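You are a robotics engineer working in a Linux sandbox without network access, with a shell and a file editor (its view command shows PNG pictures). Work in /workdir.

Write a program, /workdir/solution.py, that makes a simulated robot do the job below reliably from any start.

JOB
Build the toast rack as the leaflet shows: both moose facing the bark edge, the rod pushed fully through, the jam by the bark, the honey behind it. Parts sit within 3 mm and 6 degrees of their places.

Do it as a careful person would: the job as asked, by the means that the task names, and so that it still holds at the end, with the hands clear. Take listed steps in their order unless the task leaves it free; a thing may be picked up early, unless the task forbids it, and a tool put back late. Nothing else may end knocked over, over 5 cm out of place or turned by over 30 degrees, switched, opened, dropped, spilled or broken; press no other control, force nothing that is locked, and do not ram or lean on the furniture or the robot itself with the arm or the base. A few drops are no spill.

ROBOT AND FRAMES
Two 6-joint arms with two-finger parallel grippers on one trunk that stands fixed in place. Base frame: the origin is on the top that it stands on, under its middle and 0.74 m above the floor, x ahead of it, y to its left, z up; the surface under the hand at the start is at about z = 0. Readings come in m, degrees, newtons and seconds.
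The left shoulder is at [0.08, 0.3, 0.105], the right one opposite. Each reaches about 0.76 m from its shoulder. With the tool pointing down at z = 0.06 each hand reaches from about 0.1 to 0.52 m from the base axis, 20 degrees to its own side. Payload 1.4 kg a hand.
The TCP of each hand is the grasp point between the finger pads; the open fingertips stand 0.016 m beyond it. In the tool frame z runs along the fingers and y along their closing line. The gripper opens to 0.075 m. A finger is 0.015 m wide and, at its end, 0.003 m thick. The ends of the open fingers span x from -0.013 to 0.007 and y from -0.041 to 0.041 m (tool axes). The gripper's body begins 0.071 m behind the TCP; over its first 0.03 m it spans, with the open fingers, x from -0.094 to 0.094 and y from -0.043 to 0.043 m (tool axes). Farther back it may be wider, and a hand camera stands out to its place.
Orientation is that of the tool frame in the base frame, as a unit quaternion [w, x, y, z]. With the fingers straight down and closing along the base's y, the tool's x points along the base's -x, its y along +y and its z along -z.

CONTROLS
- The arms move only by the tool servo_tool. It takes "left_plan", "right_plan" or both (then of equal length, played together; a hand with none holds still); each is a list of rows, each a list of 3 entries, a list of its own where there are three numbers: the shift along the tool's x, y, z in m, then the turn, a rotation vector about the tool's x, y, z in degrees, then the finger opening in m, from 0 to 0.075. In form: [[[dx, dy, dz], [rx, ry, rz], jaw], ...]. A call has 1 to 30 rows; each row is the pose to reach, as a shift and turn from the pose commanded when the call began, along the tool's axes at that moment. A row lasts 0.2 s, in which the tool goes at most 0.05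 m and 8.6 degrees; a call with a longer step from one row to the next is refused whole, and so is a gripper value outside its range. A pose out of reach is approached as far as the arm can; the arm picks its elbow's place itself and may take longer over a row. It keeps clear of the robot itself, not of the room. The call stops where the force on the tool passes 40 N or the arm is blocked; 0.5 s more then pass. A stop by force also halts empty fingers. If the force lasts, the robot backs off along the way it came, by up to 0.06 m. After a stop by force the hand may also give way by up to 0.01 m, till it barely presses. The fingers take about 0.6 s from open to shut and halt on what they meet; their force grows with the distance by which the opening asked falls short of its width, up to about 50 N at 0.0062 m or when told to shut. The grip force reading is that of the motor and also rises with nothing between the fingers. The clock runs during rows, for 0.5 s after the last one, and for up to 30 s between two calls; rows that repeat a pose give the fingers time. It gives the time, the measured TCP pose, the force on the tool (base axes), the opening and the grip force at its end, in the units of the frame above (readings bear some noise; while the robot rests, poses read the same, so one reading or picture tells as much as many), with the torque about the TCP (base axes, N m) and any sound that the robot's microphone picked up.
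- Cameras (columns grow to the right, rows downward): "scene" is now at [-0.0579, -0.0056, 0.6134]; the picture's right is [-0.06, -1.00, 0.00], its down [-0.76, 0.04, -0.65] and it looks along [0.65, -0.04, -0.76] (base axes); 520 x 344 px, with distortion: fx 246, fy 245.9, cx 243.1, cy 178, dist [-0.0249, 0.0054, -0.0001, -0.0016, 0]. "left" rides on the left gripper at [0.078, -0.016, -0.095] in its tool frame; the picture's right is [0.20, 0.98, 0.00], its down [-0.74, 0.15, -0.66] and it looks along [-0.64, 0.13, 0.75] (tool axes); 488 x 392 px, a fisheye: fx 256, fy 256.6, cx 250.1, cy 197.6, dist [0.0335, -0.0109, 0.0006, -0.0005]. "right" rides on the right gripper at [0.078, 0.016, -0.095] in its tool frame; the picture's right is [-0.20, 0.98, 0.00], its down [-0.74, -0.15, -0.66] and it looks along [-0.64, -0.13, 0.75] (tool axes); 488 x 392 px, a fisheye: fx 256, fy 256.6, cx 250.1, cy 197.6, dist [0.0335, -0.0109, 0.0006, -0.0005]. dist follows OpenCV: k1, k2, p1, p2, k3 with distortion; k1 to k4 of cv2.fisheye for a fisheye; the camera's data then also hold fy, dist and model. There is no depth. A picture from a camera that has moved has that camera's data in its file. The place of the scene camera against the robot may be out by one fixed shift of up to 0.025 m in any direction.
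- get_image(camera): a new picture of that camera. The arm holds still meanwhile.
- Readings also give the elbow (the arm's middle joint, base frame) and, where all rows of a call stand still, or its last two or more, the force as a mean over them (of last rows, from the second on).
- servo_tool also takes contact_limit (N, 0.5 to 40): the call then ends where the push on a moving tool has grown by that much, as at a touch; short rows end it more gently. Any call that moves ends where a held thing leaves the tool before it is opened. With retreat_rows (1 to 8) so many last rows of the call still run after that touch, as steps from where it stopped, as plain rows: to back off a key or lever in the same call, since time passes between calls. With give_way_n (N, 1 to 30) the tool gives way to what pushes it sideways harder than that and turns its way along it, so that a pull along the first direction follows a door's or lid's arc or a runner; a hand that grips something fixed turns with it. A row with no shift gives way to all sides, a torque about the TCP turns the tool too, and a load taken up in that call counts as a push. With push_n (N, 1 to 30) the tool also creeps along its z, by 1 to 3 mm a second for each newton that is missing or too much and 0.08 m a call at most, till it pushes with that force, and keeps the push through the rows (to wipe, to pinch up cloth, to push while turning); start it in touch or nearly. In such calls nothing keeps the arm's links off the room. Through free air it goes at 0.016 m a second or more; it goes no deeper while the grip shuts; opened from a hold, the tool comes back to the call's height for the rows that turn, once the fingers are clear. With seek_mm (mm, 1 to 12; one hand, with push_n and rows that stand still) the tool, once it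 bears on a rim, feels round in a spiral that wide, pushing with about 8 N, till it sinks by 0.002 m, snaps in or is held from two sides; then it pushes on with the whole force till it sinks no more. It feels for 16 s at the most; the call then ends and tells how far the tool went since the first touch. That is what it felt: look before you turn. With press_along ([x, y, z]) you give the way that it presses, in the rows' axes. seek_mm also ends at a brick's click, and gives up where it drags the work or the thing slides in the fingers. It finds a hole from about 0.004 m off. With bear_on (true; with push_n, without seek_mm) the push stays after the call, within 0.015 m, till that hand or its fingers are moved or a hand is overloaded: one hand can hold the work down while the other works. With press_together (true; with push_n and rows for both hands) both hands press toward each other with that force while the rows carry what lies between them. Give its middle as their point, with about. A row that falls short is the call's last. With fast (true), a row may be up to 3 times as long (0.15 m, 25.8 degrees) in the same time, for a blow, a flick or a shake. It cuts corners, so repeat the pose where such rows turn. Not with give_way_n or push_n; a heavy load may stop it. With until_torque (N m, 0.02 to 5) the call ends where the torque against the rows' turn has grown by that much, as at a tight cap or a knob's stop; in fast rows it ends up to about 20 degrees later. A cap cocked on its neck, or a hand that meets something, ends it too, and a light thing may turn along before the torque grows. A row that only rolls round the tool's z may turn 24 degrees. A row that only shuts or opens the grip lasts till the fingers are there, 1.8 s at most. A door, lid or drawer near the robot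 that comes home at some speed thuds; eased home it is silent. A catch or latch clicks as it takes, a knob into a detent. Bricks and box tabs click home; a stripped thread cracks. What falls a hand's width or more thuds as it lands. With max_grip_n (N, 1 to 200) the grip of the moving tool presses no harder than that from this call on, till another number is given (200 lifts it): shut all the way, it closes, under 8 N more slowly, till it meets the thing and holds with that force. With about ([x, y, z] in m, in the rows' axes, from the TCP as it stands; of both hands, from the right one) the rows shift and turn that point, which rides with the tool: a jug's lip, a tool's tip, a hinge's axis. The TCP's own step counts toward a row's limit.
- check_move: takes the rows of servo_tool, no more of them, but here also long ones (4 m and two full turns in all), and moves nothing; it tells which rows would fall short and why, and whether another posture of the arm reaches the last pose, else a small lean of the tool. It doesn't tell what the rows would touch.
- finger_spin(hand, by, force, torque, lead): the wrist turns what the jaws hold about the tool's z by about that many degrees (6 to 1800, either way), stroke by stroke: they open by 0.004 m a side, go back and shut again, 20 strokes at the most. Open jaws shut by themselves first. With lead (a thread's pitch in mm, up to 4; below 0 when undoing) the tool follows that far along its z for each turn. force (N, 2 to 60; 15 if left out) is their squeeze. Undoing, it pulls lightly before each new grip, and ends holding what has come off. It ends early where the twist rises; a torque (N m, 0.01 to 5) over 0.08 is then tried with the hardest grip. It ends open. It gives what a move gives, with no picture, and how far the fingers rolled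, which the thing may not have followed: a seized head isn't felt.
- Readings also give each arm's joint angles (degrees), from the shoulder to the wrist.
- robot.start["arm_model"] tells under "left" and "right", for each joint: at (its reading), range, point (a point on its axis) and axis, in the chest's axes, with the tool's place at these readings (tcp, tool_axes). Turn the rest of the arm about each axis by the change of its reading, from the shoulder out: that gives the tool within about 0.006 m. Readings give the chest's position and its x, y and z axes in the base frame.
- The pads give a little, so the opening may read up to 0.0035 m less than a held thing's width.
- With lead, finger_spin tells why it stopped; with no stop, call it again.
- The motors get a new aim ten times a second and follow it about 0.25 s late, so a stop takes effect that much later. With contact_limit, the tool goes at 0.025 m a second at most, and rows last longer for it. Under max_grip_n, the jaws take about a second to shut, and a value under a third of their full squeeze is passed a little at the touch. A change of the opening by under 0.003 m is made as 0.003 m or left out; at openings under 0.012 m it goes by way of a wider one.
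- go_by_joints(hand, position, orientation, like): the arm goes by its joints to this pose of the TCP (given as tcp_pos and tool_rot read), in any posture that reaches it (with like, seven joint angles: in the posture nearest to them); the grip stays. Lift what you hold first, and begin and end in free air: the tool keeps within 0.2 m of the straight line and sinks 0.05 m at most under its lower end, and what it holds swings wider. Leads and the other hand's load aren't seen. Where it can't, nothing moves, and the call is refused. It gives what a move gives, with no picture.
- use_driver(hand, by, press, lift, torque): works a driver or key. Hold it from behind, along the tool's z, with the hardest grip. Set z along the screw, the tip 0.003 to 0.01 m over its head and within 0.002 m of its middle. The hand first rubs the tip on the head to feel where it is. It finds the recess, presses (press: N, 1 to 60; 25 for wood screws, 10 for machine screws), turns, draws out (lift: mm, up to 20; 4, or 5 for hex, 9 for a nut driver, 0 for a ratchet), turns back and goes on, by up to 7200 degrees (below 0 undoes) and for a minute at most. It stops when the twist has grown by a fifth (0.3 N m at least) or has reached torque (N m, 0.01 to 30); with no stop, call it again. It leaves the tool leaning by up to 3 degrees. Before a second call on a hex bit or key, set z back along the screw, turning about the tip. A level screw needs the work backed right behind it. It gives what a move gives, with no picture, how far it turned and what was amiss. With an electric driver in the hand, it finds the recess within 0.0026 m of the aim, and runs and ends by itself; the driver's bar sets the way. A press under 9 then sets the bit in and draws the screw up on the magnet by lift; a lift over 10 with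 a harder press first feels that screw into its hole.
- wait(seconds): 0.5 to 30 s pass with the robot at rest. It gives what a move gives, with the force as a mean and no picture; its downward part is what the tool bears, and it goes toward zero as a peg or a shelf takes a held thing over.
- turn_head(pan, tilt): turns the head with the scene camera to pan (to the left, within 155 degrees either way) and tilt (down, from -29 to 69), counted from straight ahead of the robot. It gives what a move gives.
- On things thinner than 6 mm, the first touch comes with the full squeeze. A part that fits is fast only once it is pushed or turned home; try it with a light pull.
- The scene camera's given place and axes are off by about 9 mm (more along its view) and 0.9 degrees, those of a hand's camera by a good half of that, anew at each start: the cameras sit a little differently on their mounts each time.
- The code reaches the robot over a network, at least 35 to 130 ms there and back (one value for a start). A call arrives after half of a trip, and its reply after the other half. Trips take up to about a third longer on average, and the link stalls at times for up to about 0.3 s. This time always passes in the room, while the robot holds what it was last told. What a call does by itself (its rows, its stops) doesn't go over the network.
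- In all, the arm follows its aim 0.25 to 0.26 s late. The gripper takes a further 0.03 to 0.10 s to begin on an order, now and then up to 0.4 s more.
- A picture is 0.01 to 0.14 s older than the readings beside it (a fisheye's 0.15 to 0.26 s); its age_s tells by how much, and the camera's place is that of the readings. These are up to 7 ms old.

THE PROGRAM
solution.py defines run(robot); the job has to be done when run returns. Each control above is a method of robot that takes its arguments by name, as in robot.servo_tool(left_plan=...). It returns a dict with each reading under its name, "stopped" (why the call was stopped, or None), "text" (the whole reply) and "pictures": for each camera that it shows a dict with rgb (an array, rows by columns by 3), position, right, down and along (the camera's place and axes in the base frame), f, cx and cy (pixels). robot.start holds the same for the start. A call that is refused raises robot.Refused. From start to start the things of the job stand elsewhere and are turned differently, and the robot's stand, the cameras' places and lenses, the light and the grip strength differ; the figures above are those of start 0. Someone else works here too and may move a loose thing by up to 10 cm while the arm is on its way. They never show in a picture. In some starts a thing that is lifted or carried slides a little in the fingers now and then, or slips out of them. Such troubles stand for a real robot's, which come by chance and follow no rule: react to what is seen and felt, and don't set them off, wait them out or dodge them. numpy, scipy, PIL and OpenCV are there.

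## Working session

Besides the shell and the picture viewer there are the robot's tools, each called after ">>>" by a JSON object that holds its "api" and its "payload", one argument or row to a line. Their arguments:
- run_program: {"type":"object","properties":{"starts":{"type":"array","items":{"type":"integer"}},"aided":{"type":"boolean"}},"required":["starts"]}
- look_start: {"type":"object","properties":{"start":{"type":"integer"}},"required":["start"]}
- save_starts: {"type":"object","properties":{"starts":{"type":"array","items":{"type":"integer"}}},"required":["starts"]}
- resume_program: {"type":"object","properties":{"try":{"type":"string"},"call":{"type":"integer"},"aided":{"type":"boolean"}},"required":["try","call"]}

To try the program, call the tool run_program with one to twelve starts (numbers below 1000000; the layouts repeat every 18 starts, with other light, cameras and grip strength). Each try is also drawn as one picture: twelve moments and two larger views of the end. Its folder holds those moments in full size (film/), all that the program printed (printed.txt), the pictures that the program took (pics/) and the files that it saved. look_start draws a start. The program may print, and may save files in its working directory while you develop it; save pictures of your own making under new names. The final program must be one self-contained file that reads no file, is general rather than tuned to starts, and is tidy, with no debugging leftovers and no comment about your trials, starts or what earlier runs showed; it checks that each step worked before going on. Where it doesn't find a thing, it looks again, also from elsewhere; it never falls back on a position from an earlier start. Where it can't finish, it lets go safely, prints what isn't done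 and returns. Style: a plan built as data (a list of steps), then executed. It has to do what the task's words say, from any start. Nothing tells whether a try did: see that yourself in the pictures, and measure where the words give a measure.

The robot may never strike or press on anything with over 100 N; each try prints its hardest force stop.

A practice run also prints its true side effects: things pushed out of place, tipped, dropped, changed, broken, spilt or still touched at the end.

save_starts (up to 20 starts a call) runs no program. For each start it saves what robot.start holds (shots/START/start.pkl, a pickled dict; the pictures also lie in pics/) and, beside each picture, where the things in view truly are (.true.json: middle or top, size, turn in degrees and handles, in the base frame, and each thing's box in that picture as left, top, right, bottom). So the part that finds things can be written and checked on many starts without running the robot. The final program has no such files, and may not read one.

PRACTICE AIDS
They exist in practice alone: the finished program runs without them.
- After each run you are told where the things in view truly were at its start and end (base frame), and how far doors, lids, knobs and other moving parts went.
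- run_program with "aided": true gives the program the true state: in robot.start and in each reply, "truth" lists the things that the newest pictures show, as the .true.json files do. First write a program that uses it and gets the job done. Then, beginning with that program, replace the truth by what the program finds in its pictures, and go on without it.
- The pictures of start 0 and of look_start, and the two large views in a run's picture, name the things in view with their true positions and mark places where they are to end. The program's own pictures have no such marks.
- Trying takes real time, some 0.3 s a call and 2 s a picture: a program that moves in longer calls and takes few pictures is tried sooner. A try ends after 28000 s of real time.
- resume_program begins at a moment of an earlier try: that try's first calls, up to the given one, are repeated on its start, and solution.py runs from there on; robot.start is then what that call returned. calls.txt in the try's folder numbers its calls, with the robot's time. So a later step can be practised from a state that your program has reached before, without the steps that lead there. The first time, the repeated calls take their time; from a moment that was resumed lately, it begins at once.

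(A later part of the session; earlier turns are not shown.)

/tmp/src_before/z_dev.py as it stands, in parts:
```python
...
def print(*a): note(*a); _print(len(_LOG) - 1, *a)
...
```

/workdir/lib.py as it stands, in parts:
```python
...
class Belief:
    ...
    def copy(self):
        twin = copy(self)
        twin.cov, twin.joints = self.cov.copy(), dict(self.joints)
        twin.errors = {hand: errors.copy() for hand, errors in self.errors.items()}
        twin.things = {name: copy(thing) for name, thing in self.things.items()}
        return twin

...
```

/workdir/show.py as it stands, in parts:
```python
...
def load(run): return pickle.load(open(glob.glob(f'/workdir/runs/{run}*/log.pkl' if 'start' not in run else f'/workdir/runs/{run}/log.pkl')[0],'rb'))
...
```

>>> {"api": "run_program", "payload": {
  "starts": [200,201,202,203,204,205,206,207,208,209,210,211]
}}

```text
start 200: the program ran to its end; ended at 753 s after 490 calls; force stops 0; side effects: none; picture: runs/042_start200/film.png
truly, at the start (base frame, m): slotted maple block middle [0.318, 0.212, 0.017], turned -90.0 degrees; moose end panel middle [0.35, 0.544, 0.065], turned -91.0 degrees; small fir divider middle [0.321, -0.018, 0.058], turned -95.0 degrees; medium fir divider middle [0.405, -0.026, 0.068], turned -95.0 degrees; tall fir divider middle [0.432, 0.426, 0.078], turned -91.0 degrees; medium fir divider middle [0.394, -0.142, 0.068], turned -95.0 degrees; small fir divider middle [0.31, -0.134, 0.058], turned -95.0 degrees; moose end panel middle [0.347, 0.428, 0.065], turned -91.0 degrees; brass tie rod middle [0.216, -0.067, 0.027], turned -95.0 degrees; mini jam jar middle [0.253, 0.457, 0.035], turned -166.0 degrees; mini honey jar middle [0.347, 0.63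, 0.025], turned 108.0 degrees; cracker pack middle [0.28, -0.437, 0.011], turned -88.0 degrees; moose parts board middle [0.343, 0.486, 0.013], turned -91.0 degrees; fir parts board middle [0.31, -0.076, 0.014], turned -95.0 degrees; marshmallow pack middle [0.18, -0.453, 0.012], turned -94.0 degrees; brown pizza box left lid wing middle [0.383, -0.562, 0.002], turned to 0.0 degrees (shut 90.0, open 0.0)
truly, at the end (base frame, m): slotted maple block middle [0.318, 0.212, 0.017], turned -90.0 degrees; moose end panel middle [0.319, 0.099, 0.073], turned 0.0 degrees; small fir divider middle [0.319, 0.125, 0.066], turned 0.0 degrees; medium fir divider middle [0.319, 0.151, 0.076], turned 0.0 degrees; tall fir divider middle [0.319, 0.177, 0.086], turned 180.0 degrees; medium fir divider middle [0.319, 0.203, 0.076], turned 0.0 degrees; small fir divider middle [0.319, 0.229, 0.066], turned 0.0 degrees; moose end panel middle [0.32, 0.254, 0.073], turned 0.0 degrees; brass tie rod middle [0.319, 0.171, 0.044], turned -90.0 degrees; mini jam jar middle [0.29, 0.309, 0.045], turned -177.0 degrees; mini honey jar middle [0.348, 0.309, 0.045], turned 148.0 degrees; cracker pack middle [0.28, -0.437, 0.011], turned -88.0 degrees; marshmallow pack middle [0.18, -0.453, 0.012], turned -94.0 degrees; moose parts board middle [0.343, 0.486, 0.013], turned -91.0 degrees; brown pizza box left back ear middle [0.276, -0.552, 0.002], turned to 0.0 degrees (shut 90.0, open 0.0); milk chocolate middle [0.095, -0.455, 0.008], turned -87.0 degrees
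truly, parts that move: brown pizza box left lid wing turns from 90 (shut) to 0 (open) degrees: 0 at the start, 0 to 0 on the way, 0 at the end; brown pizza box left back ear turns from 90 (shut) to 0 (open) degrees: 0 at the start, 0 to 0 on the way, 0 at the end; brown pizza box left side turns from 90 (shut) to 0 (open) degrees: 0 at the start, 0 to 0 on the way, 0 at the end; brown pizza box lid turns from 90 (shut) to 0 (open) degrees: 0 at the start, 0 to 0 on the way, 0 at the end
Setback at 'thread the rod through the panels': the rod slipped out of the right hand
The toast rack is built.

start 201: the program ran to its end; ended at 704 s after 462 calls; force stops 0; side effects: none; picture: runs/042_start201/film.png
truly, at the start (base frame, m): slotted maple block middle [0.319, 0.113, 0.017], turned -84.0 degrees; moose end panel middle [0.34, 0.448, 0.065], turned -90.0 degrees; small fir divider middle [0.357, -0.111, 0.058], turned -94.0 degrees; medium fir divider middle [0.442, -0.116, 0.068], turned -94.0 degrees; tall fir divider middle [0.425, 0.332, 0.078], turned -90.0 degrees; medium fir divider middle [0.435, -0.232, 0.068], turned -94.0 degrees; small fir divider middle [0.35, -0.227, 0.058], turned -94.0 degrees; moose end panel middle [0.34, 0.332, 0.065], turned -90.0 degrees; brass tie rod middle [0.255, -0.163, 0.027], turned -94.0 degrees; mini jam jar middle [0.433, 0.216, 0.025], turned 3.0 degrees; mini honey jar middle [0.175, 0.459, 0.025], turned -84.0 degrees; fir parts board middle [0.349, -0.169, 0.014], turned -94.0 degrees; moose parts board middle [0.335, 0.39, 0.013], turned -90.0 degrees; leaflet middle [0.597, 0.085, 0.133], turned -89.0 degrees; cracker pack middle [0.28, -0.537, 0.011], turned -88.0 degrees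; marshmallow pack middle [0.18, -0.553, 0.012], turned -94.0 degrees
truly, at the end (base frame, m): slotted maple block middle [0.319, 0.113, 0.017], turned -84.0 degrees; moose end panel middle [0.315, 0.156, 0.073], turned 6.0 degrees; small fir divider middle [0.319, 0.13, 0.066], turned 6.0 degrees; medium fir divider middle [0.326, 0.052, 0.076], turned -174.0 degrees; tall fir divider middle [0.323, 0.078, 0.086], turned -174.0 degrees; medium fir divider middle [0.321, 0.104, 0.076], turned -174.0 degrees; small fir divider middle [0.329, 0.027, 0.066], turned -174.0 degrees; moose end panel middle [0.332, 0.001, 0.073], turned 6.0 degrees; brass tie rod middle [0.324, 0.073, 0.044], turned -84.0 degrees; mini jam jar middle [0.28, 0.206, 0.045], turned -10.0 degrees; mini honey jar middle [0.337, 0.213, 0.045], turned -127.0 degrees; moose parts board middle [0.335, 0.39, 0.013], turned -90.0 degrees; cracker pack middle [0.28, -0.537, 0.011], turned -88.0 degrees; marshmallow pack middle [0.18, -0.553, 0.012], turned -94.0 degrees; fir parts board middle [0.349, -0.169, 0.014], turned -94.0 degrees; milk chocolate middle [0.095, -0.555, 0.008], turned -87.0 degrees
truly, parts that move: brown pizza box left lid wing turns from 90 (shut) to 0 (open) degrees: 0 at the start, 0 to 0 on the way, 0 at the end; brown pizza box left back ear turns from 90 (shut) to 0 (open) degrees: 0 at the start, 0 to 0 on the way, 0 at the end; brown pizza box left side turns from 90 (shut) to 0 (open) degrees: 0 at the start, 0 to 0 on the way, 0 at the end
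The toast rack is built.

start 202: the program ran to its end; ended at 737 s after 467 calls; force stops 0; side effects: none; picture: runs/042_start202/film.png
truly, at the start (base frame, m): slotted maple block middle [0.319, 0.118, 0.017], turned -91.0 degrees; moose end panel middle [0.339, 0.452, 0.065], turned -95.0 degrees; small fir divider middle [0.353, -0.112, 0.058], turned -83.0 degrees; medium fir divider middle [0.437, -0.102, 0.068], turned -83.0 degrees; tall fir divider middle [0.413, 0.329, 0.078], turned -95.0 degrees; medium fir divider middle [0.452, -0.217, 0.068], turned -83.0 degrees; small fir divider middle [0.367, -0.227, 0.058], turned -83.0 degrees; moose end panel middle [0.329, 0.337, 0.065], turned -95.0 degrees; brass tie rod middle [0.261, -0.182, 0.027], turned -83.0 degrees; mini jam jar middle [0.226, 0.493, 0.035], turned 1.0 degrees; mini honey jar middle [0.193, 0.157, 0.025], turned 156.0 degrees; moose parts board middle [0.329, 0.395, 0.013], turned -95.0 degrees; fir parts board middle [0.355, -0.17, 0.014], turned -83.0 degrees; cracker pack middle [0.28, -0.537, 0.011], turned -88.0 degrees; marshmallow pack middle [0.18, -0.553, 0.012], turned -94.0 degrees; brown pizza box left lid wing middle [0.383, -0.662, 0.002], turned to 0.0 degrees (shut 90.0, open 0.0)
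truly, at the end (base frame, m): slotted maple block middle [0.319, 0.118, 0.017], turned -91.0 degrees; moose end panel middle [0.317, 0.005, 0.073], turned -1.0 degrees; small fir divider middle [0.32, 0.134, 0.066], turned -1.0 degrees; medium fir divider middle [0.319, 0.108, 0.076], turned -1.0 degrees; tall fir divider middle [0.319, 0.083, 0.086], turned 179.0 degrees; medium fir divider middle [0.319, 0.056, 0.076], turned -1.0 degrees; small fir divider middle [0.318, 0.03, 0.066], turned 179.0 degrees; moose end panel middle [0.32, 0.16, 0.073], turned -1.0 degrees; brass tie rod middle [0.319, 0.077, 0.044], turned -92.0 degrees; mini jam jar middle [0.292, 0.215, 0.045], turned -35.0 degrees; mini honey jar middle [0.35, 0.214, 0.045], turned -153.0 degrees; moose parts board middle [0.329, 0.395, 0.013], turned -95.0 degrees; cracker pack middle [0.28, -0.537, 0.011], turned -88.0 degrees; marshmallow pack middle [0.18, -0.553, 0.012], turned -94.0 degrees; fir parts board middle [0.355, -0.171, 0.014], turned -83.0 degrees; milk chocolate middle [0.095, -0.555, 0.008], turned -87.0 degrees
truly, parts that move: brown pizza box left lid wing turns from 90 (shut) to 0 (open) degrees: 0 at the start, 0 to 0 on the way, 0 at the end; brown pizza box left back ear turns from 90 (shut) to 0 (open) degrees: 0 at the start, 0 to 0 on the way, 0 at the end
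The toast rack is built.

start 203: the program ran to its end; ended at 702 s after 439 calls; force stops 0; side effects: none; picture: runs/042_start203/film.png
truly, at the start (base frame, m): slotted maple block middle [0.34, 0.211, 0.017], turned -82.0 degrees; moose end panel middle [0.357, 0.552, 0.065], turned -92.0 degrees; small fir divider middle [0.311, -0.021, 0.058], turned -91.0 degrees; medium fir divider middle [0.396, -0.023, 0.068], turned -91.0 degrees; tall fir divider middle [0.438, 0.433, 0.078], turned -92.0 degrees; medium fir divider middle [0.394, -0.139, 0.068], turned -91.0 degrees; small fir divider middle [0.309, -0.137, 0.058], turned -91.0 degrees; moose end panel middle [0.353, 0.437, 0.065], turned -92.0 degrees; brass tie rod middle [0.211, -0.076, 0.027], turned -91.0 degrees; mini jam jar middle [0.496, 0.464, 0.025], turned -69.0 degrees; mini honey jar middle [0.203, 0.473, 0.029], turned -45.0 degrees; cracker pack middle [0.28, -0.437, 0.011], turned -88.0 degrees; moose parts board middle [0.35, 0.495, 0.013], turned -92.0 degrees; fir parts board middle [0.305, -0.079, 0.014], turned -91.0 degrees; marshmallow pack middle [0.18, -0.453, 0.012], turned -94.0 degrees; brown pizza box left lid wing middle [0.383, -0.562, 0.002], turned to 0.0 degrees (shut 90.0, open 0.0)
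truly, at the end (base frame, m): slotted maple block middle [0.34, 0.211, 0.017], turned -82.0 degrees; moose end panel middle [0.358, 0.099, 0.073], turned 8.0 degrees; small fir divider middle [0.354, 0.125, 0.066], turned 8.0 degrees; medium fir divider middle [0.351, 0.15, 0.076], turned 8.0 degrees; tall fir divider middle [0.347, 0.176, 0.086], turned -172.0 degrees; medium fir divider middle [0.343, 0.202, 0.076], turned -172.0 degrees; small fir divider middle [0.339, 0.227, 0.066], turned 8.0 degrees; moose end panel middle [0.336, 0.253, 0.073], turned 8.0 degrees; brass tie rod middle [0.348, 0.17, 0.044], turned -82.0 degrees; mini jam jar middle [0.3, 0.303, 0.045], turned -122.0 degrees; mini honey jar middle [0.356, 0.31, 0.045], turned 171.0 degrees; cracker pack middle [0.28, -0.437, 0.011], turned -88.0 degrees; marshmallow pack middle [0.18, -0.453, 0.012], turned -94.0 degrees; moose parts board middle [0.35, 0.495, 0.013], turned -92.0 degrees; brown pizza box left back ear middle [0.276, -0.552, 0.002], turned to 0.0 degrees (shut 90.0, open 0.0); milk chocolate middle [0.095, -0.455, 0.008], turned -87.0 degrees
truly, parts that move: brown pizza box left lid wing turns from 90 (shut) to 0 (open) degrees: 0 at the start, 0 to 0 on the way, 0 at the end; brown pizza box left side turns from 90 (shut) to 0 (open) degrees: 0 at the start, 0 to 0 on the way, 0 at the end; brown pizza box left back ear turns from 90 (shut) to 0 (open) degrees: 0 at the start, 0 to 0 on the way, 0 at the end
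The toast rack is built.

start 204: the program ran to its end; ended at 664 s after 419 calls; force stops 0; side effects: none; picture: runs/042_start204/film.png
truly, at the start (base frame, m): slotted maple block middle [0.315, 0.105, 0.017], turned -90.0 degrees; moose end panel middle [0.339, 0.451, 0.065], turned -89.0 degrees; small fir divider middle [0.328, -0.118, 0.058], turned -87.0 degrees; medium fir divider middle [0.413, -0.113, 0.068], turned -87.0 degrees; tall fir divider middle [0.426, 0.337, 0.078], turned -89.0 degrees; medium fir divider middle [0.42, -0.229, 0.068], turned -87.0 degrees; small fir divider middle [0.335, -0.234, 0.058], turned -87.0 degrees; moose end panel middle [0.341, 0.335, 0.065], turned -89.0 degrees; brass tie rod middle [0.233, -0.182, 0.027], turned -86.0 degrees; mini jam jar middle [0.181, 0.319, 0.025], turned 135.0 degrees; mini honey jar middle [0.463, 0.194, 0.025], turned -103.0 degrees; fir parts board middle [0.327, -0.176, 0.014], turned -87.0 degrees; moose parts board middle [0.335, 0.393, 0.013], turned -89.0 degrees; leaflet middle [0.609, 0.071, 0.133], turned -88.0 degrees; cracker pack middle [0.28, -0.537, 0.011], turned -88.0 degrees; marshmallow pack middle [0.18, -0.553, 0.012], turned -94.0 degrees
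truly, at the end (base frame, m): slotted maple block middle [0.315, 0.105, 0.017], turned -90.0 degrees; moose end panel middle [0.316, 0.147, 0.073], turned 0.0 degrees; small fir divider middle [0.316, 0.121, 0.066], turned 0.0 degrees; medium fir divider middle [0.317, 0.044, 0.076], turned -180.0 degrees; tall fir divider middle [0.317, 0.069, 0.086], turned -180.0 degrees; medium fir divider middle [0.317, 0.096, 0.076], turned -180.0 degrees; small fir divider middle [0.317, 0.017, 0.066], turned -180.0 degrees; moose end panel middle [0.317, -0.008, 0.073], turned 0.0 degrees; brass tie rod middle [0.317, 0.064, 0.044], turned -90.0 degrees; mini jam jar middle [0.286, 0.202, 0.045], turned -145.0 degrees; mini honey jar middle [0.344, 0.202, 0.045], turned 17.0 degrees; moose parts board middle [0.335, 0.393, 0.013], turned -89.0 degrees; cracker pack middle [0.28, -0.537, 0.011], turned -88.0 degrees; marshmallow pack middle [0.18, -0.553, 0.012], turned -94.0 degrees; fir parts board middle [0.327, -0.176, 0.014], turned -87.0 degrees; milk chocolate middle [0.095, -0.555, 0.008], turned -87.0 degrees
truly, parts that move: brown pizza box left lid wing turns from 90 (shut) to 0 (open) degrees: 0 at the start, 0 to 0 on the way, 0 at the end; brown pizza box left back ear turns from 90 (shut) to 0 (open) degrees: 0 at the start, 0 to 0 on the way, 0 at the end; brown pizza box left side turns from 90 (shut) to 0 (open) degrees: 0 at the start, 0 to 0 on the way, 0 at the end
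The toast rack is built.

start 205: the program ran to its end; ended at 1702 s after 938 calls; force stops 0; side effects: none; picture: runs/042_start205/film.png
truly, at the start (base frame, m): slotted maple block middle [0.299, 0.125, 0.017], turned -91.0 degrees; moose end panel middle [0.321, 0.456, 0.065], turned -95.0 degrees; small fir divider middle [0.346, -0.101, 0.058], turned -87.0 degrees; medium fir divider middle [0.431, -0.097, 0.068], turned -87.0 degrees; tall fir divider middle [0.396, 0.334, 0.078], turned -95.0 degrees; medium fir divider middle [0.437, -0.213, 0.068], turned -87.0 degrees; small fir divider middle [0.352, -0.217, 0.058], turned -87.0 degrees; moose end panel middle [0.312, 0.34, 0.065], turned -95.0 degrees; brass tie rod middle [0.25, -0.164, 0.027], turned -87.0 degrees; mini jam jar middle [0.275, 0.515, 0.035], turned -132.0 degrees; mini honey jar middle [0.256, 0.4, 0.035], turned 131.0 degrees; moose parts board middle [0.311, 0.399, 0.013], turned -95.0 degrees; fir parts board middle [0.344, -0.159, 0.014], turned -87.0 degrees; cracker pack middle [0.28, -0.537, 0.011], turned -88.0 degrees; marshmallow pack middle [0.18, -0.553, 0.012], turned -94.0 degrees; brown pizza box left lid wing middle [0.383, -0.662, 0.002], turned to 0.0 degrees (shut 90.0, open 0.0)
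truly, at the end (base frame, m): slotted maple block middle [0.299, 0.125, 0.017], turned -91.0 degrees; moose end panel middle [0.321, 0.456, 0.065], turned -95.0 degrees; small fir divider middle [0.3, 0.142, 0.066], turned -1.0 degrees; medium fir divider middle [0.016, 0.058, 0.057], turned -177.0 degrees; tall fir divider middle [0.396, 0.334, 0.078], turned -95.0 degrees; medium fir divider middle [0.3, 0.115, 0.076], turned 179.0 degrees; small fir divider middle [0.299, 0.037, 0.066], turned 180.0 degrees; moose end panel middle [0.301, 0.167, 0.073], turned -1.0 degrees; brass tie rod middle [0.25, -0.164, 0.027], turned -87.0 degrees; mini jam jar middle [0.275, 0.515, 0.035], turned -132.0 degrees; mini honey jar middle [0.256, 0.4, 0.035], turned 131.0 degrees; moose parts board middle [0.311, 0.399, 0.013], turned -95.0 degrees; cracker pack middle [0.28, -0.537, 0.011], turned -88.0 degrees; marshmallow pack middle [0.18, -0.553, 0.012], turned -94.0 degrees; fir parts board middle [0.344, -0.159, 0.014], turned -87.0 degrees; milk chocolate middle [0.095, -0.555, 0.008], turned -87.0 degrees
truly, parts that move: brown pizza box left lid wing turns from 90 (shut) to 0 (open) degrees: 0 at the start, 0 to 0 on the way, 0 at the end; brown pizza box left back ear turns from 90 (shut) to 0 (open) degrees: 0 at the start, 0 to 0 on the way, 0 at the end; brown pizza box left side turns from 90 (shut) to 0 (open) degrees: 0 at the start, 0 to 0 on the way, 0 at the end; brown pizza box back wall turns from 90 (shut) to 0 (open) degrees: -0 at the start, -0 to -0 on the way, -0 at the end
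Setback at 'set a medium fir into slot 5': the first medium fir slipped out of the right hand
Setback at 'set a medium fir into slot 5': the first medium fir was not found
Setback at 'set a medium fir into slot 5': the first medium fir was not found
Setback at 'set a medium fir into slot 5': the first medium fir was not found
Setback at 'set a medium fir into slot 5': the first medium fir was not found
Setback at 'set a medium fir into slot 5': the first medium fir was not found
Setback at 'set a medium fir into slot 5': the first medium fir was not found
Not done: set a medium fir into slot 5; set the tall fir into slot 4; set a moose into slot 7, facing the bark; thread the rod through the panels; push the rod home; set the jam into the well by the bark; set the honey into the well behind it; look the rack over; take the hands away

start 206: the program ran to its end; ended at 891 s after 551 calls; force stops 0; side effects: none; picture: runs/042_start206/film.png
truly, at the start (base frame, m): slotted maple block middle [0.347, 0.022, 0.017], turned -93.0 degrees; moose end panel middle [0.34, 0.348, 0.065], turned -90.0 degrees; small fir divider middle [0.323, -0.201, 0.058], turned -86.0 degrees; medium fir divider middle [0.408, -0.195, 0.068], turned -86.0 degrees; tall fir divider middle [0.425, 0.232, 0.078], turned -90.0 degrees; medium fir divider middle [0.415, -0.311, 0.068], turned -86.0 degrees; small fir divider middle [0.331, -0.316, 0.058], turned -86.0 degrees; moose end panel middle [0.34, 0.232, 0.065], turned -90.0 degrees; brass tie rod middle [0.228, -0.265, 0.027], turned -86.0 degrees; mini jam jar middle [0.184, 0.28, 0.025], turned 73.0 degrees; mini honey jar middle [0.17, 0.143, 0.025], turned 77.0 degrees; moose parts board middle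 [0.335, 0.29, 0.013], turned -90.0 degrees; fir parts board middle [0.322, -0.259, 0.014], turned -86.0 degrees; leaflet middle [0.598, 0.026, 0.133], turned -87.0 degrees; cracker pack middle [0.28, -0.637, 0.011], turned -88.0 degrees; marshmallow pack middle [0.18, -0.653, 0.012], turned -94.0 degrees
truly, at the end (base frame, m): slotted maple block middle [0.347, 0.022, 0.017], turned -93.0 degrees; moose end panel middle [0.35, 0.064, 0.073], turned -4.0 degrees; small fir divider middle [0.343, -0.065, 0.066], turned 177.0 degrees; medium fir divider middle [0.344, -0.039, 0.076], turned 177.0 degrees; tall fir divider middle [0.346, -0.013, 0.086], turned 177.0 degrees; medium fir divider middle [0.347, 0.013, 0.076], turned -3.0 degrees; small fir divider middle [0.349, 0.039, 0.066], turned -4.0 degrees; moose end panel middle [0.341, -0.091, 0.073], turned -3.0 degrees; brass tie rod middle [0.345, -0.019, 0.044], turned -94.0 degrees; mini jam jar middle [0.324, 0.121, 0.045], turned 168.0 degrees; mini honey jar middle [0.383, 0.116, 0.045], turned 102.0 degrees; fir parts board middle [0.322, -0.259, 0.014], turned -86.0 degrees; moose parts board middle [0.35, 0.287, 0.013], turned -93.0 degrees; cracker pack middle [0.28, -0.637, 0.011], turned -88.0 degrees; marshmallow pack middle [0.18, -0.653, 0.012], turned -94.0 degrees; milk chocolate middle [0.095, -0.655, 0.008], turned -87.0 degrees
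truly, parts that move: brown pizza box left back ear turns from 90 (shut) to 0 (open) degrees: 0 at the start, 0 to 0 on the way, 0 at the end
Setback at 'set a moose into slot 1, facing the bark': the first moose slipped out of the left hand
Setback at 'set a moose into slot 7, facing the bark': the second moose was not where it had been
The toast rack is built.

start 207: the program ran to its end; ended at 690 s after 476 calls; force stops 0; side effects: none; picture: runs/042_start207/film.png
truly, at the start (base frame, m): slotted maple block middle [0.339, 0.203, 0.017], turned -97.0 degrees; moose end panel middle [0.327, 0.557, 0.065], turned -93.0 degrees; small fir divider middle [0.355, -0.02, 0.058], turned -92.0 degrees; medium fir divider middle [0.44, -0.023, 0.068], turned -92.0 degrees; tall fir divider middle [0.405, 0.436, 0.078], turned -93.0 degrees; medium fir divider middle [0.436, -0.139, 0.068], turned -92.0 degrees; small fir divider middle [0.351, -0.135, 0.058], turned -92.0 degrees; moose end panel middle [0.32, 0.441, 0.065], turned -93.0 degrees; brass tie rod middle [0.254, -0.073, 0.027], turned -92.0 degrees; mini jam jar middle [0.195, 0.64, 0.029], turned -146.0 degrees; mini honey jar middle [0.202, 0.415, 0.035], turned 132.0 degrees; moose parts board middle [0.319, 0.499, 0.013], turned -93.0 degrees; cracker pack middle [0.28, -0.437, 0.011], turned -88.0 degrees; fir parts board middle [0.348, -0.077, 0.014], turned -92.0 degrees; marshmallow pack middle [0.18, -0.453, 0.012], turned -94.0 degrees; brown pizza box left lid wing middle [0.383, -0.562, 0.002], turned to 0.0 degrees (shut 90.0, open 0.0)
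truly, at the end (base frame, m): slotted maple block middle [0.339, 0.203, 0.017], turned -97.0 degrees; moose end panel middle [0.326, 0.091, 0.073], turned -7.0 degrees; small fir divider middle [0.343, 0.219, 0.066], turned -7.0 degrees; medium fir divider middle [0.339, 0.194, 0.076], turned -7.0 degrees; tall fir divider middle [0.336, 0.168, 0.086], turned 173.0 degrees; medium fir divider middle [0.333, 0.142, 0.076], turned -7.0 degrees; small fir divider middle [0.33, 0.116, 0.066], turned -7.0 degrees; moose end panel middle [0.346, 0.245, 0.073], turned -8.0 degrees; brass tie rod middle [0.335, 0.162, 0.044], turned -97.0 degrees; mini jam jar middle [0.323, 0.303, 0.045], turned 92.0 degrees; mini honey jar middle [0.381, 0.297, 0.045], turned 107.0 degrees; cracker pack middle [0.28, -0.437, 0.011], turned -88.0 degrees; moose parts board middle [0.328, 0.476, 0.013], turned -99.0 degrees; marshmallow pack middle [0.18, -0.453, 0.012], turned -94.0 degrees; brown pizza box left back ear middle [0.276, -0.552, 0.002], turned to 0.0 degrees (shut 90.0, open 0.0); milk chocolate middle [0.095, -0.455, 0.008], turned -87.0 degrees
truly, parts that move: brown pizza box left lid wing turns from 90 (shut) to 0 (open) degrees: 0 at the start, 0 to 0 on the way, 0 at the end; brown pizza box lid turns from 90 (shut) to 0 (open) degrees: 0 at the start, 0 to 0 on the way, 0 at the end; brown pizza box left back ear turns from 90 (shut) to 0 (open) degrees: 0 at the start, 0 to 0 on the way, 0 at the end; brown pizza box left side turns from 90 (shut) to 0 (open) degrees: 0 at the start, 0 to 0 on the way, 0 at the end; brown pizza box lid flap turns from 90 (shut) to 0 (open) degrees: 0 at the start, 0 to 0 on the way, 0 at the end
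Setback at 'set the jam into the well by the bark': the jam was not where it had been
The toast rack is built.

start 208: the program ran to its end; ended at 940 s after 577 calls; force stops 0; side effects: none; picture: runs/042_start208/film.png
truly, at the start (base frame, m): slotted maple block middle [0.343, 0.008, 0.017], turned -72.0 degrees; moose end panel middle [0.357, 0.348, 0.065], turned -91.0 degrees; small fir divider middle [0.353, -0.216, 0.058], turned -88.0 degrees; medium fir divider middle [0.438, -0.213, 0.068], turned -88.0 degrees; tall fir divider middle [0.439, 0.23, 0.078], turned -91.0 degrees; medium fir divider middle [0.442, -0.329, 0.068], turned -88.0 degrees; small fir divider middle [0.358, -0.332, 0.058], turned -88.0 degrees; moose end panel middle [0.354, 0.232, 0.065], turned -91.0 degrees; brass tie rod middle [0.256, -0.278, 0.027], turned -88.0 degrees; mini jam jar middle [0.157, 0.266, 0.025], turned -161.0 degrees; mini honey jar middle [0.273, 0.407, 0.035], turned -129.0 degrees; fir parts board middle [0.35, -0.274, 0.014], turned -88.0 degrees; moose parts board middle [0.351, 0.291, 0.013], turned -91.0 degrees; leaflet middle [0.599, 0.009, 0.133], turned -88.0 degrees; cracker pack middle [0.28, -0.637, 0.011], turned -88.0 degrees; marshmallow pack middle [0.18, -0.653, 0.012], turned -94.0 degrees
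truly, at the end (base frame, m): slotted maple block middle [0.343, 0.008, 0.017], turned -72.0 degrees; moose end panel middle [0.331, 0.048, 0.073], turned 18.0 degrees; small fir divider middle [0.37, -0.075, 0.066], turned -162.0 degrees; medium fir divider middle [0.363, -0.05, 0.076], turned -162.0 degrees; tall fir divider middle [0.354, -0.026, 0.086], turned 18.0 degrees; medium fir divider middle [0.347, -0.001, 0.076], turned 18.0 degrees; small fir divider middle [0.339, 0.024, 0.066], turned 18.0 degrees; moose end panel middle [0.378, -0.1, 0.073], turned 18.0 degrees; brass tie rod middle [0.356, -0.031, 0.044], turned -73.0 degrees; mini jam jar middle [0.286, 0.091, 0.045], turned -124.0 degrees; mini honey jar middle [0.341, 0.109, 0.045], turned -111.0 degrees; moose parts board middle [0.351, 0.291, 0.013], turned -91.0 degrees; fir parts board middle [0.35, -0.274, 0.014], turned -88.0 degrees; cracker pack middle [0.28, -0.637, 0.011], turned -88.0 degrees; marshmallow pack middle [0.18, -0.653, 0.012], turned -94.0 degrees; milk chocolate middle [0.095, -0.655, 0.008], turned -87.0 degrees
truly, parts that move: brown pizza box left lid wing turns from 90 (shut) to 0 (open) degrees: 0 at the start, 0 to 0 on the way, 0 at the end
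Setback at 'set the tall fir into slot 4': the tall fir slipped out of the right hand
The toast rack is built.

start 209: the program ran to its end; ended at 748 s after 488 calls; force stops 0; side effects: none; picture: runs/042_start209/film.png
truly, at the start (base frame, m): slotted maple block middle [0.315, 0.115, 0.017], turned -90.0 degrees; moose end panel middle [0.33, 0.454, 0.065], turned -89.0 degrees; small fir divider middle [0.332, -0.11, 0.058], turned -83.0 degrees; medium fir divider middle [0.416, -0.1, 0.068], turned -83.0 degrees; tall fir divider middle [0.417, 0.34, 0.078], turned -89.0 degrees; medium fir divider middle [0.43, -0.215, 0.068], turned -83.0 degrees; small fir divider middle [0.346, -0.225, 0.058], turned -83.0 degrees; moose end panel middle [0.332, 0.338, 0.065], turned -89.0 degrees; brass tie rod middle [0.24, -0.179, 0.027], turned -83.0 degrees; mini jam jar middle [0.212, 0.242, 0.025], turned 87.0 degrees; mini honey jar middle [0.474, 0.379, 0.029], turned 134.0 degrees; moose parts board middle [0.326, 0.396, 0.013], turned -89.0 degrees; fir parts board middle [0.334, -0.168, 0.014], turned -83.0 degrees; cracker pack middle [0.28, -0.537, 0.011], turned -88.0 degrees; marshmallow pack middle [0.18, -0.553, 0.012], turned -94.0 degrees; brown pizza box left lid wing middle [0.383, -0.662, 0.002], turned to 0.0 degrees (shut 90.0, open 0.0)
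truly, at the end (base frame, m): slotted maple block middle [0.315, 0.115, 0.017], turned -90.0 degrees; moose end panel middle [0.315, 0.002, 0.073], turned 0.0 degrees; small fir divider middle [0.317, 0.131, 0.066], turned -1.0 degrees; medium fir divider middle [0.316, 0.106, 0.076], turned 0.0 degrees; tall fir divider middle [0.316, 0.08, 0.086], turned 180.0 degrees; medium fir divider middle [0.316, 0.054, 0.076], turned 0.0 degrees; small fir divider middle [0.316, 0.028, 0.066], turned 180.0 degrees; moose end panel middle [0.317, 0.158, 0.073], turned -1.0 degrees; brass tie rod middle [0.317, 0.074, 0.044], turned -91.0 degrees; mini jam jar middle [0.288, 0.213, 0.045], turned -112.0 degrees; mini honey jar middle [0.345, 0.213, 0.045], turned 106.0 degrees; moose parts board middle [0.326, 0.396, 0.013], turned -89.0 degrees; cracker pack middle [0.28, -0.537, 0.011], turned -88.0 degrees; marshmallow pack middle [0.18, -0.553, 0.012], turned -94.0 degrees; fir parts board middle [0.334, -0.168, 0.014], turned -83.0 degrees; milk chocolate middle [0.095, -0.555, 0.008], turned -87.0 degrees
truly, parts that move: brown pizza box left lid wing turns from 90 (shut) to 0 (open) degrees: 0 at the start, 0 to 0 on the way, 0 at the end; brown pizza box left back ear turns from 90 (shut) to 0 (open) degrees: 0 at the start, 0 to 0 on the way, 0 at the end
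The toast rack is built.

start 210: the program ran to its end; ended at 734 s after 458 calls; force stops 0; side effects: none; picture: runs/042_start210/film.png
truly, at the start (base frame, m): slotted maple block middle [0.336, 0.046, 0.017], turned -94.0 degrees; moose end panel middle [0.34, 0.398, 0.065], turned -90.0 degrees; small fir divider middle [0.34, -0.164, 0.058], turned -90.0 degrees; medium fir divider middle [0.425, -0.164, 0.068], turned -90.0 degrees; tall fir divider middle [0.425, 0.282, 0.078], turned -90.0 degrees; medium fir divider middle [0.425, -0.28, 0.068], turned -90.0 degrees; small fir divider middle [0.34, -0.28, 0.058], turned -90.0 degrees; moose end panel middle [0.34, 0.282, 0.065], turned -90.0 degrees; brass tie rod middle [0.241, -0.222, 0.027], turned -90.0 degrees; mini jam jar middle [0.146, 0.177, 0.025], turned 58.0 degrees; mini honey jar middle [0.46, 0.187, 0.025], turned 160.0 degrees; moose parts board middle [0.335, 0.34, 0.013], turned -90.0 degrees; fir parts board middle [0.335, -0.222, 0.014], turned -90.0 degrees; leaflet middle [0.615, 0.052, 0.133], turned -92.0 degrees; cracker pack middle [0.28, -0.587, 0.011], turned -88.0 degrees; marshmallow pack middle [0.18, -0.603, 0.012], turned -94.0 degrees
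truly, at the end (base frame, m): slotted maple block middle [0.336, 0.046, 0.017], turned -94.0 degrees; moose end panel middle [0.34, 0.089, 0.073], turned -4.0 degrees; small fir divider middle [0.331, -0.041, 0.066], turned 176.0 degrees; medium fir divider middle [0.333, -0.015, 0.076], turned 176.0 degrees; tall fir divider middle [0.335, 0.011, 0.086], turned -4.0 degrees; medium fir divider middle [0.337, 0.037, 0.076], turned 176.0 degrees; small fir divider middle [0.338, 0.063, 0.066], turned 176.0 degrees; moose end panel middle [0.329, -0.067, 0.073], turned -4.0 degrees; brass tie rod middle [0.334, 0.005, 0.044], turned -94.0 degrees; mini jam jar middle [0.315, 0.145, 0.045], turned 123.0 degrees; mini honey jar middle [0.372, 0.14, 0.045], turned -84.0 degrees; moose parts board middle [0.335, 0.34, 0.013], turned -90.0 degrees; fir parts board middle [0.335, -0.222, 0.014], turned -90.0 degrees; cracker pack middle [0.28, -0.587, 0.011], turned -88.0 degrees; marshmallow pack middle [0.18, -0.603, 0.012], turned -94.0 degrees; milk chocolate middle [0.095, -0.605, 0.008], turned -87.0 degrees
truly, parts that move: brown pizza box left lid wing turns from 90 (shut) to 0 (open) degrees: 0 at the start, 0 to 0 on the way, 0 at the end
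The toast rack is built.

start 211: the program ran to its end; ended at 692 s after 458 calls; force stops 0; side effects: none; picture: runs/042_start211/film.png
truly, at the start (base frame, m): slotted maple block middle [0.332, 0.011, 0.017], turned -64.0 degrees; moose end panel middle [0.34, 0.351, 0.065], turned -90.0 degrees; small fir divider middle [0.33, -0.216, 0.058], turned -86.0 degrees; medium fir divider middle [0.415, -0.21, 0.068], turned -86.0 degrees; tall fir divider middle [0.426, 0.235, 0.078], turned -90.0 degrees; medium fir divider middle [0.422, -0.326, 0.068], turned -86.0 degrees; small fir divider middle [0.337, -0.331, 0.058], turned -86.0 degrees; moose end panel middle [0.341, 0.235, 0.065], turned -90.0 degrees; brass tie rod middle [0.235, -0.28, 0.027], turned -86.0 degrees; mini jam jar middle [0.264, 0.204, 0.035], turned -145.0 degrees; mini honey jar middle [0.383, 0.31, 0.035], turned -177.0 degrees; moose parts board middle [0.336, 0.293, 0.013], turned -90.0 degrees; fir parts board middle [0.329, -0.274, 0.014], turned -86.0 degrees; leaflet middle [0.6, 0.004, 0.133], turned -95.0 degrees; cracker pack middle [0.28, -0.637, 0.011], turned -88.0 degrees; marshmallow pack middle [0.18, -0.653, 0.012], turned -94.0 degrees
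truly, at the end (base frame, m): slotted maple block middle [0.332, 0.011, 0.017], turned -64.0 degrees; moose end panel middle [0.314, 0.05, 0.073], turned 26.0 degrees; small fir divider middle [0.37, -0.067, 0.066], turned -154.0 degrees; medium fir divider middle [0.359, -0.043, 0.076], turned -154.0 degrees; tall fir divider middle [0.349, -0.02, 0.086], turned -154.0 degrees; medium fir divider middle [0.337, 0.004, 0.076], turned 26.0 degrees; small fir divider middle [0.326, 0.026, 0.066], turned 26.0 degrees; moose end panel middle [0.382, -0.09, 0.073], turned 26.0 degrees; brass tie rod middle [0.351, -0.025, 0.044], turned -64.0 degrees; mini jam jar middle [0.264, 0.086, 0.045], turned -110.0 degrees; mini honey jar middle [0.316, 0.113, 0.045], turned 178.0 degrees; moose parts board middle [0.336, 0.293, 0.013], turned -90.0 degrees; fir parts board middle [0.329, -0.274, 0.014], turned -86.0 degrees; cracker pack middle [0.28, -0.637, 0.011], turned -88.0 degrees; marshmallow pack middle [0.18, -0.653, 0.012], turned -94.0 degrees; milk chocolate middle [0.095, -0.655, 0.008], turned -87.0 degrees
The toast rack is built.
```

```bash
cd /workdir && cp solution.py final_v3.py; ls runs/042_start205/film; ls runs/042_start205/pics/*.png | sed 's/.*\///;s/.png//' | tr '\n' ' ' | cut -c1-1500; sed -n 175,235p runs/042_start205/calls.txt | tr '\n' ';'
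```

```text
00_0s.png
01_54s.png
02_101s.png
03_156s.png
04_247s.png
05_385s.png
06_594s.png
07_792s.png
08_977s.png
09_1146s.png
10_1416s.png
11_1702s.png
000_left 000_right 000_scene 006_left 009_left 013_right 016_right 021_left 025_left 029_left 033_left 036_left 042_right 045_right 049_right 053_right 057_right 062_left 066_left 069_left 074_right 078_right 082_right 087_left 091_left 094_left 098_left 1001_left 101_left 105_left 110_left 113_left 119_left 123_left 128_left 133_left 136_left 139_left 145_left 149_left 152_left 155_left 158_left 164_left 170_right 173_right 179_right 182_right 185_right 188_right 191_right 198_right 201_left 205_left 209_right 212_right 215_right 222_right 227_left 232_right 236_right 241_right 244_right 247_right 251_right 257_right 260_left 264_left 268_right 271_right 277_right 281_left 287_right 290_right 295_right 298_right 301_right 305_right 315_left 319_left 322_left 325_left 328_left 332_left 335_left 339_left 342_left 346_left 349_left 353_right 357_left 361_left 364_left 367_left 370_left 374_left 377_left 380_left 383_left 387_left 390_left 393_left 396_left 399_left 402_left 406_left 410_right 413_right 417_left 420_left 423_left 427_left 430_left 433_left 437_right 440_right 445_left 448_left 451_left 457_left 460_left 464_left 467_left 470_left 473_left 476_left 480_left 484_left 487_left 490_left 493_left 496_left 499_left 502_left 505_left 509_left 512_left 515_left 518_left 521_left 524_left 527_left 531_right 535_right 538_right 541_right 545_left 548_left 552_left 559_left 562_left 565_left 568_left 572_left 575_left 578_left 583_left 586_left 589_left 592_left 596_right 
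175 268.0 s servo_tool;176 270.0 s servo_tool;177 271.1 s wait;178 271.2 s get_image;179 272.6 s servo_tool;180 273.7 s wait;181 273.8 s get_image;182 275.1 s servo_tool;183 276.2 s wait;184 276.3 s get_image;185 278.9 s servo_tool;186 280.4 s servo_tool;187 281.6 s servo_tool;188 283.9 s servo_tool;189 285.0 s wait;190 285.1 s get_image;191 288.8 s servo_tool;192 292.7 s servo_tool;193 293.8 s wait;194 293.9 s get_image;195 298.0 s servo_tool;196 302.5 s servo_tool;197 303.7 s servo_tool;198 304.8 s wait;199 304.9 s get_image;200 308.2 s servo_tool;201 309.2 s wait;202 309.4 s get_image;203 310.6 s servo_tool;204 312.6 s servo_tool;205 318.6 s servo_tool;206 319.7 s wait;207 319.8 s get_image;208 321.7 s servo_tool;209 322.8 s wait;210 322.9 s get_image;211 324.3 s servo_tool;212 325.4 s wait;213 325.5 s get_image;214 326.8 s servo_tool;215 327.9 s wait;216 328.0 s get_image;217 329.9 s servo_tool;218 331.5 s servo_tool;219 333.1 s servo_tool;220 334.9 s servo_tool;221 336.0 s wait;222 336.1 s get_image;223 339.9 s servo_tool;224 340.9 s wait;225 341.0 s get_image;226 344.6 s servo_tool;227 345.6 s wait;228 345.8 s get_image;229 352.1 s servo_tool;230 353.8 s servo_tool;231 354.9 s wait;232 355.0 s get_image;233 356.8 s servo_tool;234 357.9 s wait;235 358.0 s get_image;
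```

View /workdir/runs/042_start205/film.png

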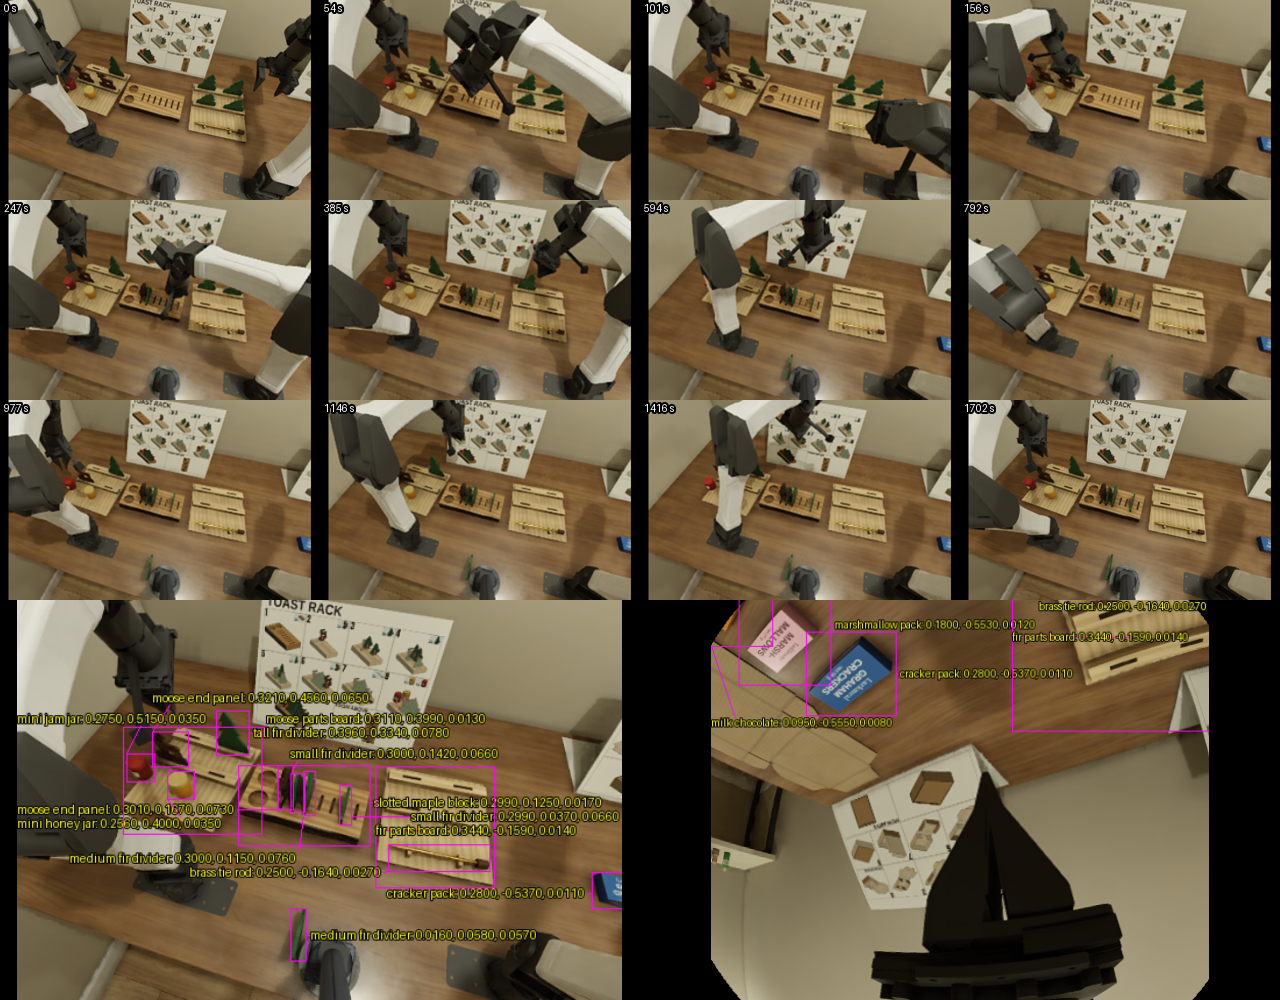

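```bash
cd /workdir && python - <<'E'
import cv2,numpy as np,json
names=['287_right','290_right','295_right','298_right','301_right','305_right','315_left','319_left']
ims=[]
for n in names:
    im=cv2.imread(f'runs/042_start205/pics/{n}.png'); im=(255*(im/255.)**0.7).astype(np.uint8)[::-1,::-1].copy(); cv2.putText(im,n,(5,22),0,0.7,(0,255,255),2); ims.append(im)
    print(n,json.load(open(f'runs/042_start205/pics/{n}.json'))['position'])
cv2.imwrite('v/a.png',np.vstack([np.hstack(ims[k:k+4]) for k in (0,4)]))
E
sed -n 252,290p runs/042_start205/calls.txt | tr '\n' ';'
```

```text
287_right [0.4243, -0.2315, 0.1959]
290_right [0.4226, -0.2066, 0.145]
295_right [0.1871, 0.0762, 0.189]
298_right [0.1887, 0.077, 0.1704]
301_right [0.1891, 0.0773, 0.1708]
305_right [0.189, 0.0763, 0.1709]
315_left [0.2405, 0.0677, 0.2801]
319_left [0.3574, 0.199, 0.2827]
252 389.4 s get_image;253 390.8 s servo_tool;254 392.8 s servo_tool;255 397.6 s servo_tool;256 398.7 s wait;257 398.8 s get_image;258 400.6 s servo_tool;259 401.7 s wait;260 401.8 s get_image;261 403.1 s servo_tool;262 404.2 s wait;263 404.3 s get_image;264 405.6 s servo_tool;265 406.6 s wait;266 406.7 s get_image;267 408.6 s servo_tool;268 410.2 s servo_tool;269 411.8 s servo_tool;270 413.4 s servo_tool;271 414.7 s servo_tool;272 416.0 s servo_tool;273 419.6 s servo_tool;274 422.5 s servo_tool;275 423.6 s wait;276 423.7 s get_image;277 428.6 s servo_tool;278 429.7 s wait;279 429.8 s get_image;280 435.8 s servo_tool;281 436.9 s wait;282 437.0 s get_image;283 442.9 s servo_tool;284 444.0 s wait;285 444.1 s get_image;286 446.5 s servo_tool;287 447.6 s wait;288 447.7 s get_image;289 453.1 s servo_tool;290 454.2 s wait;
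```

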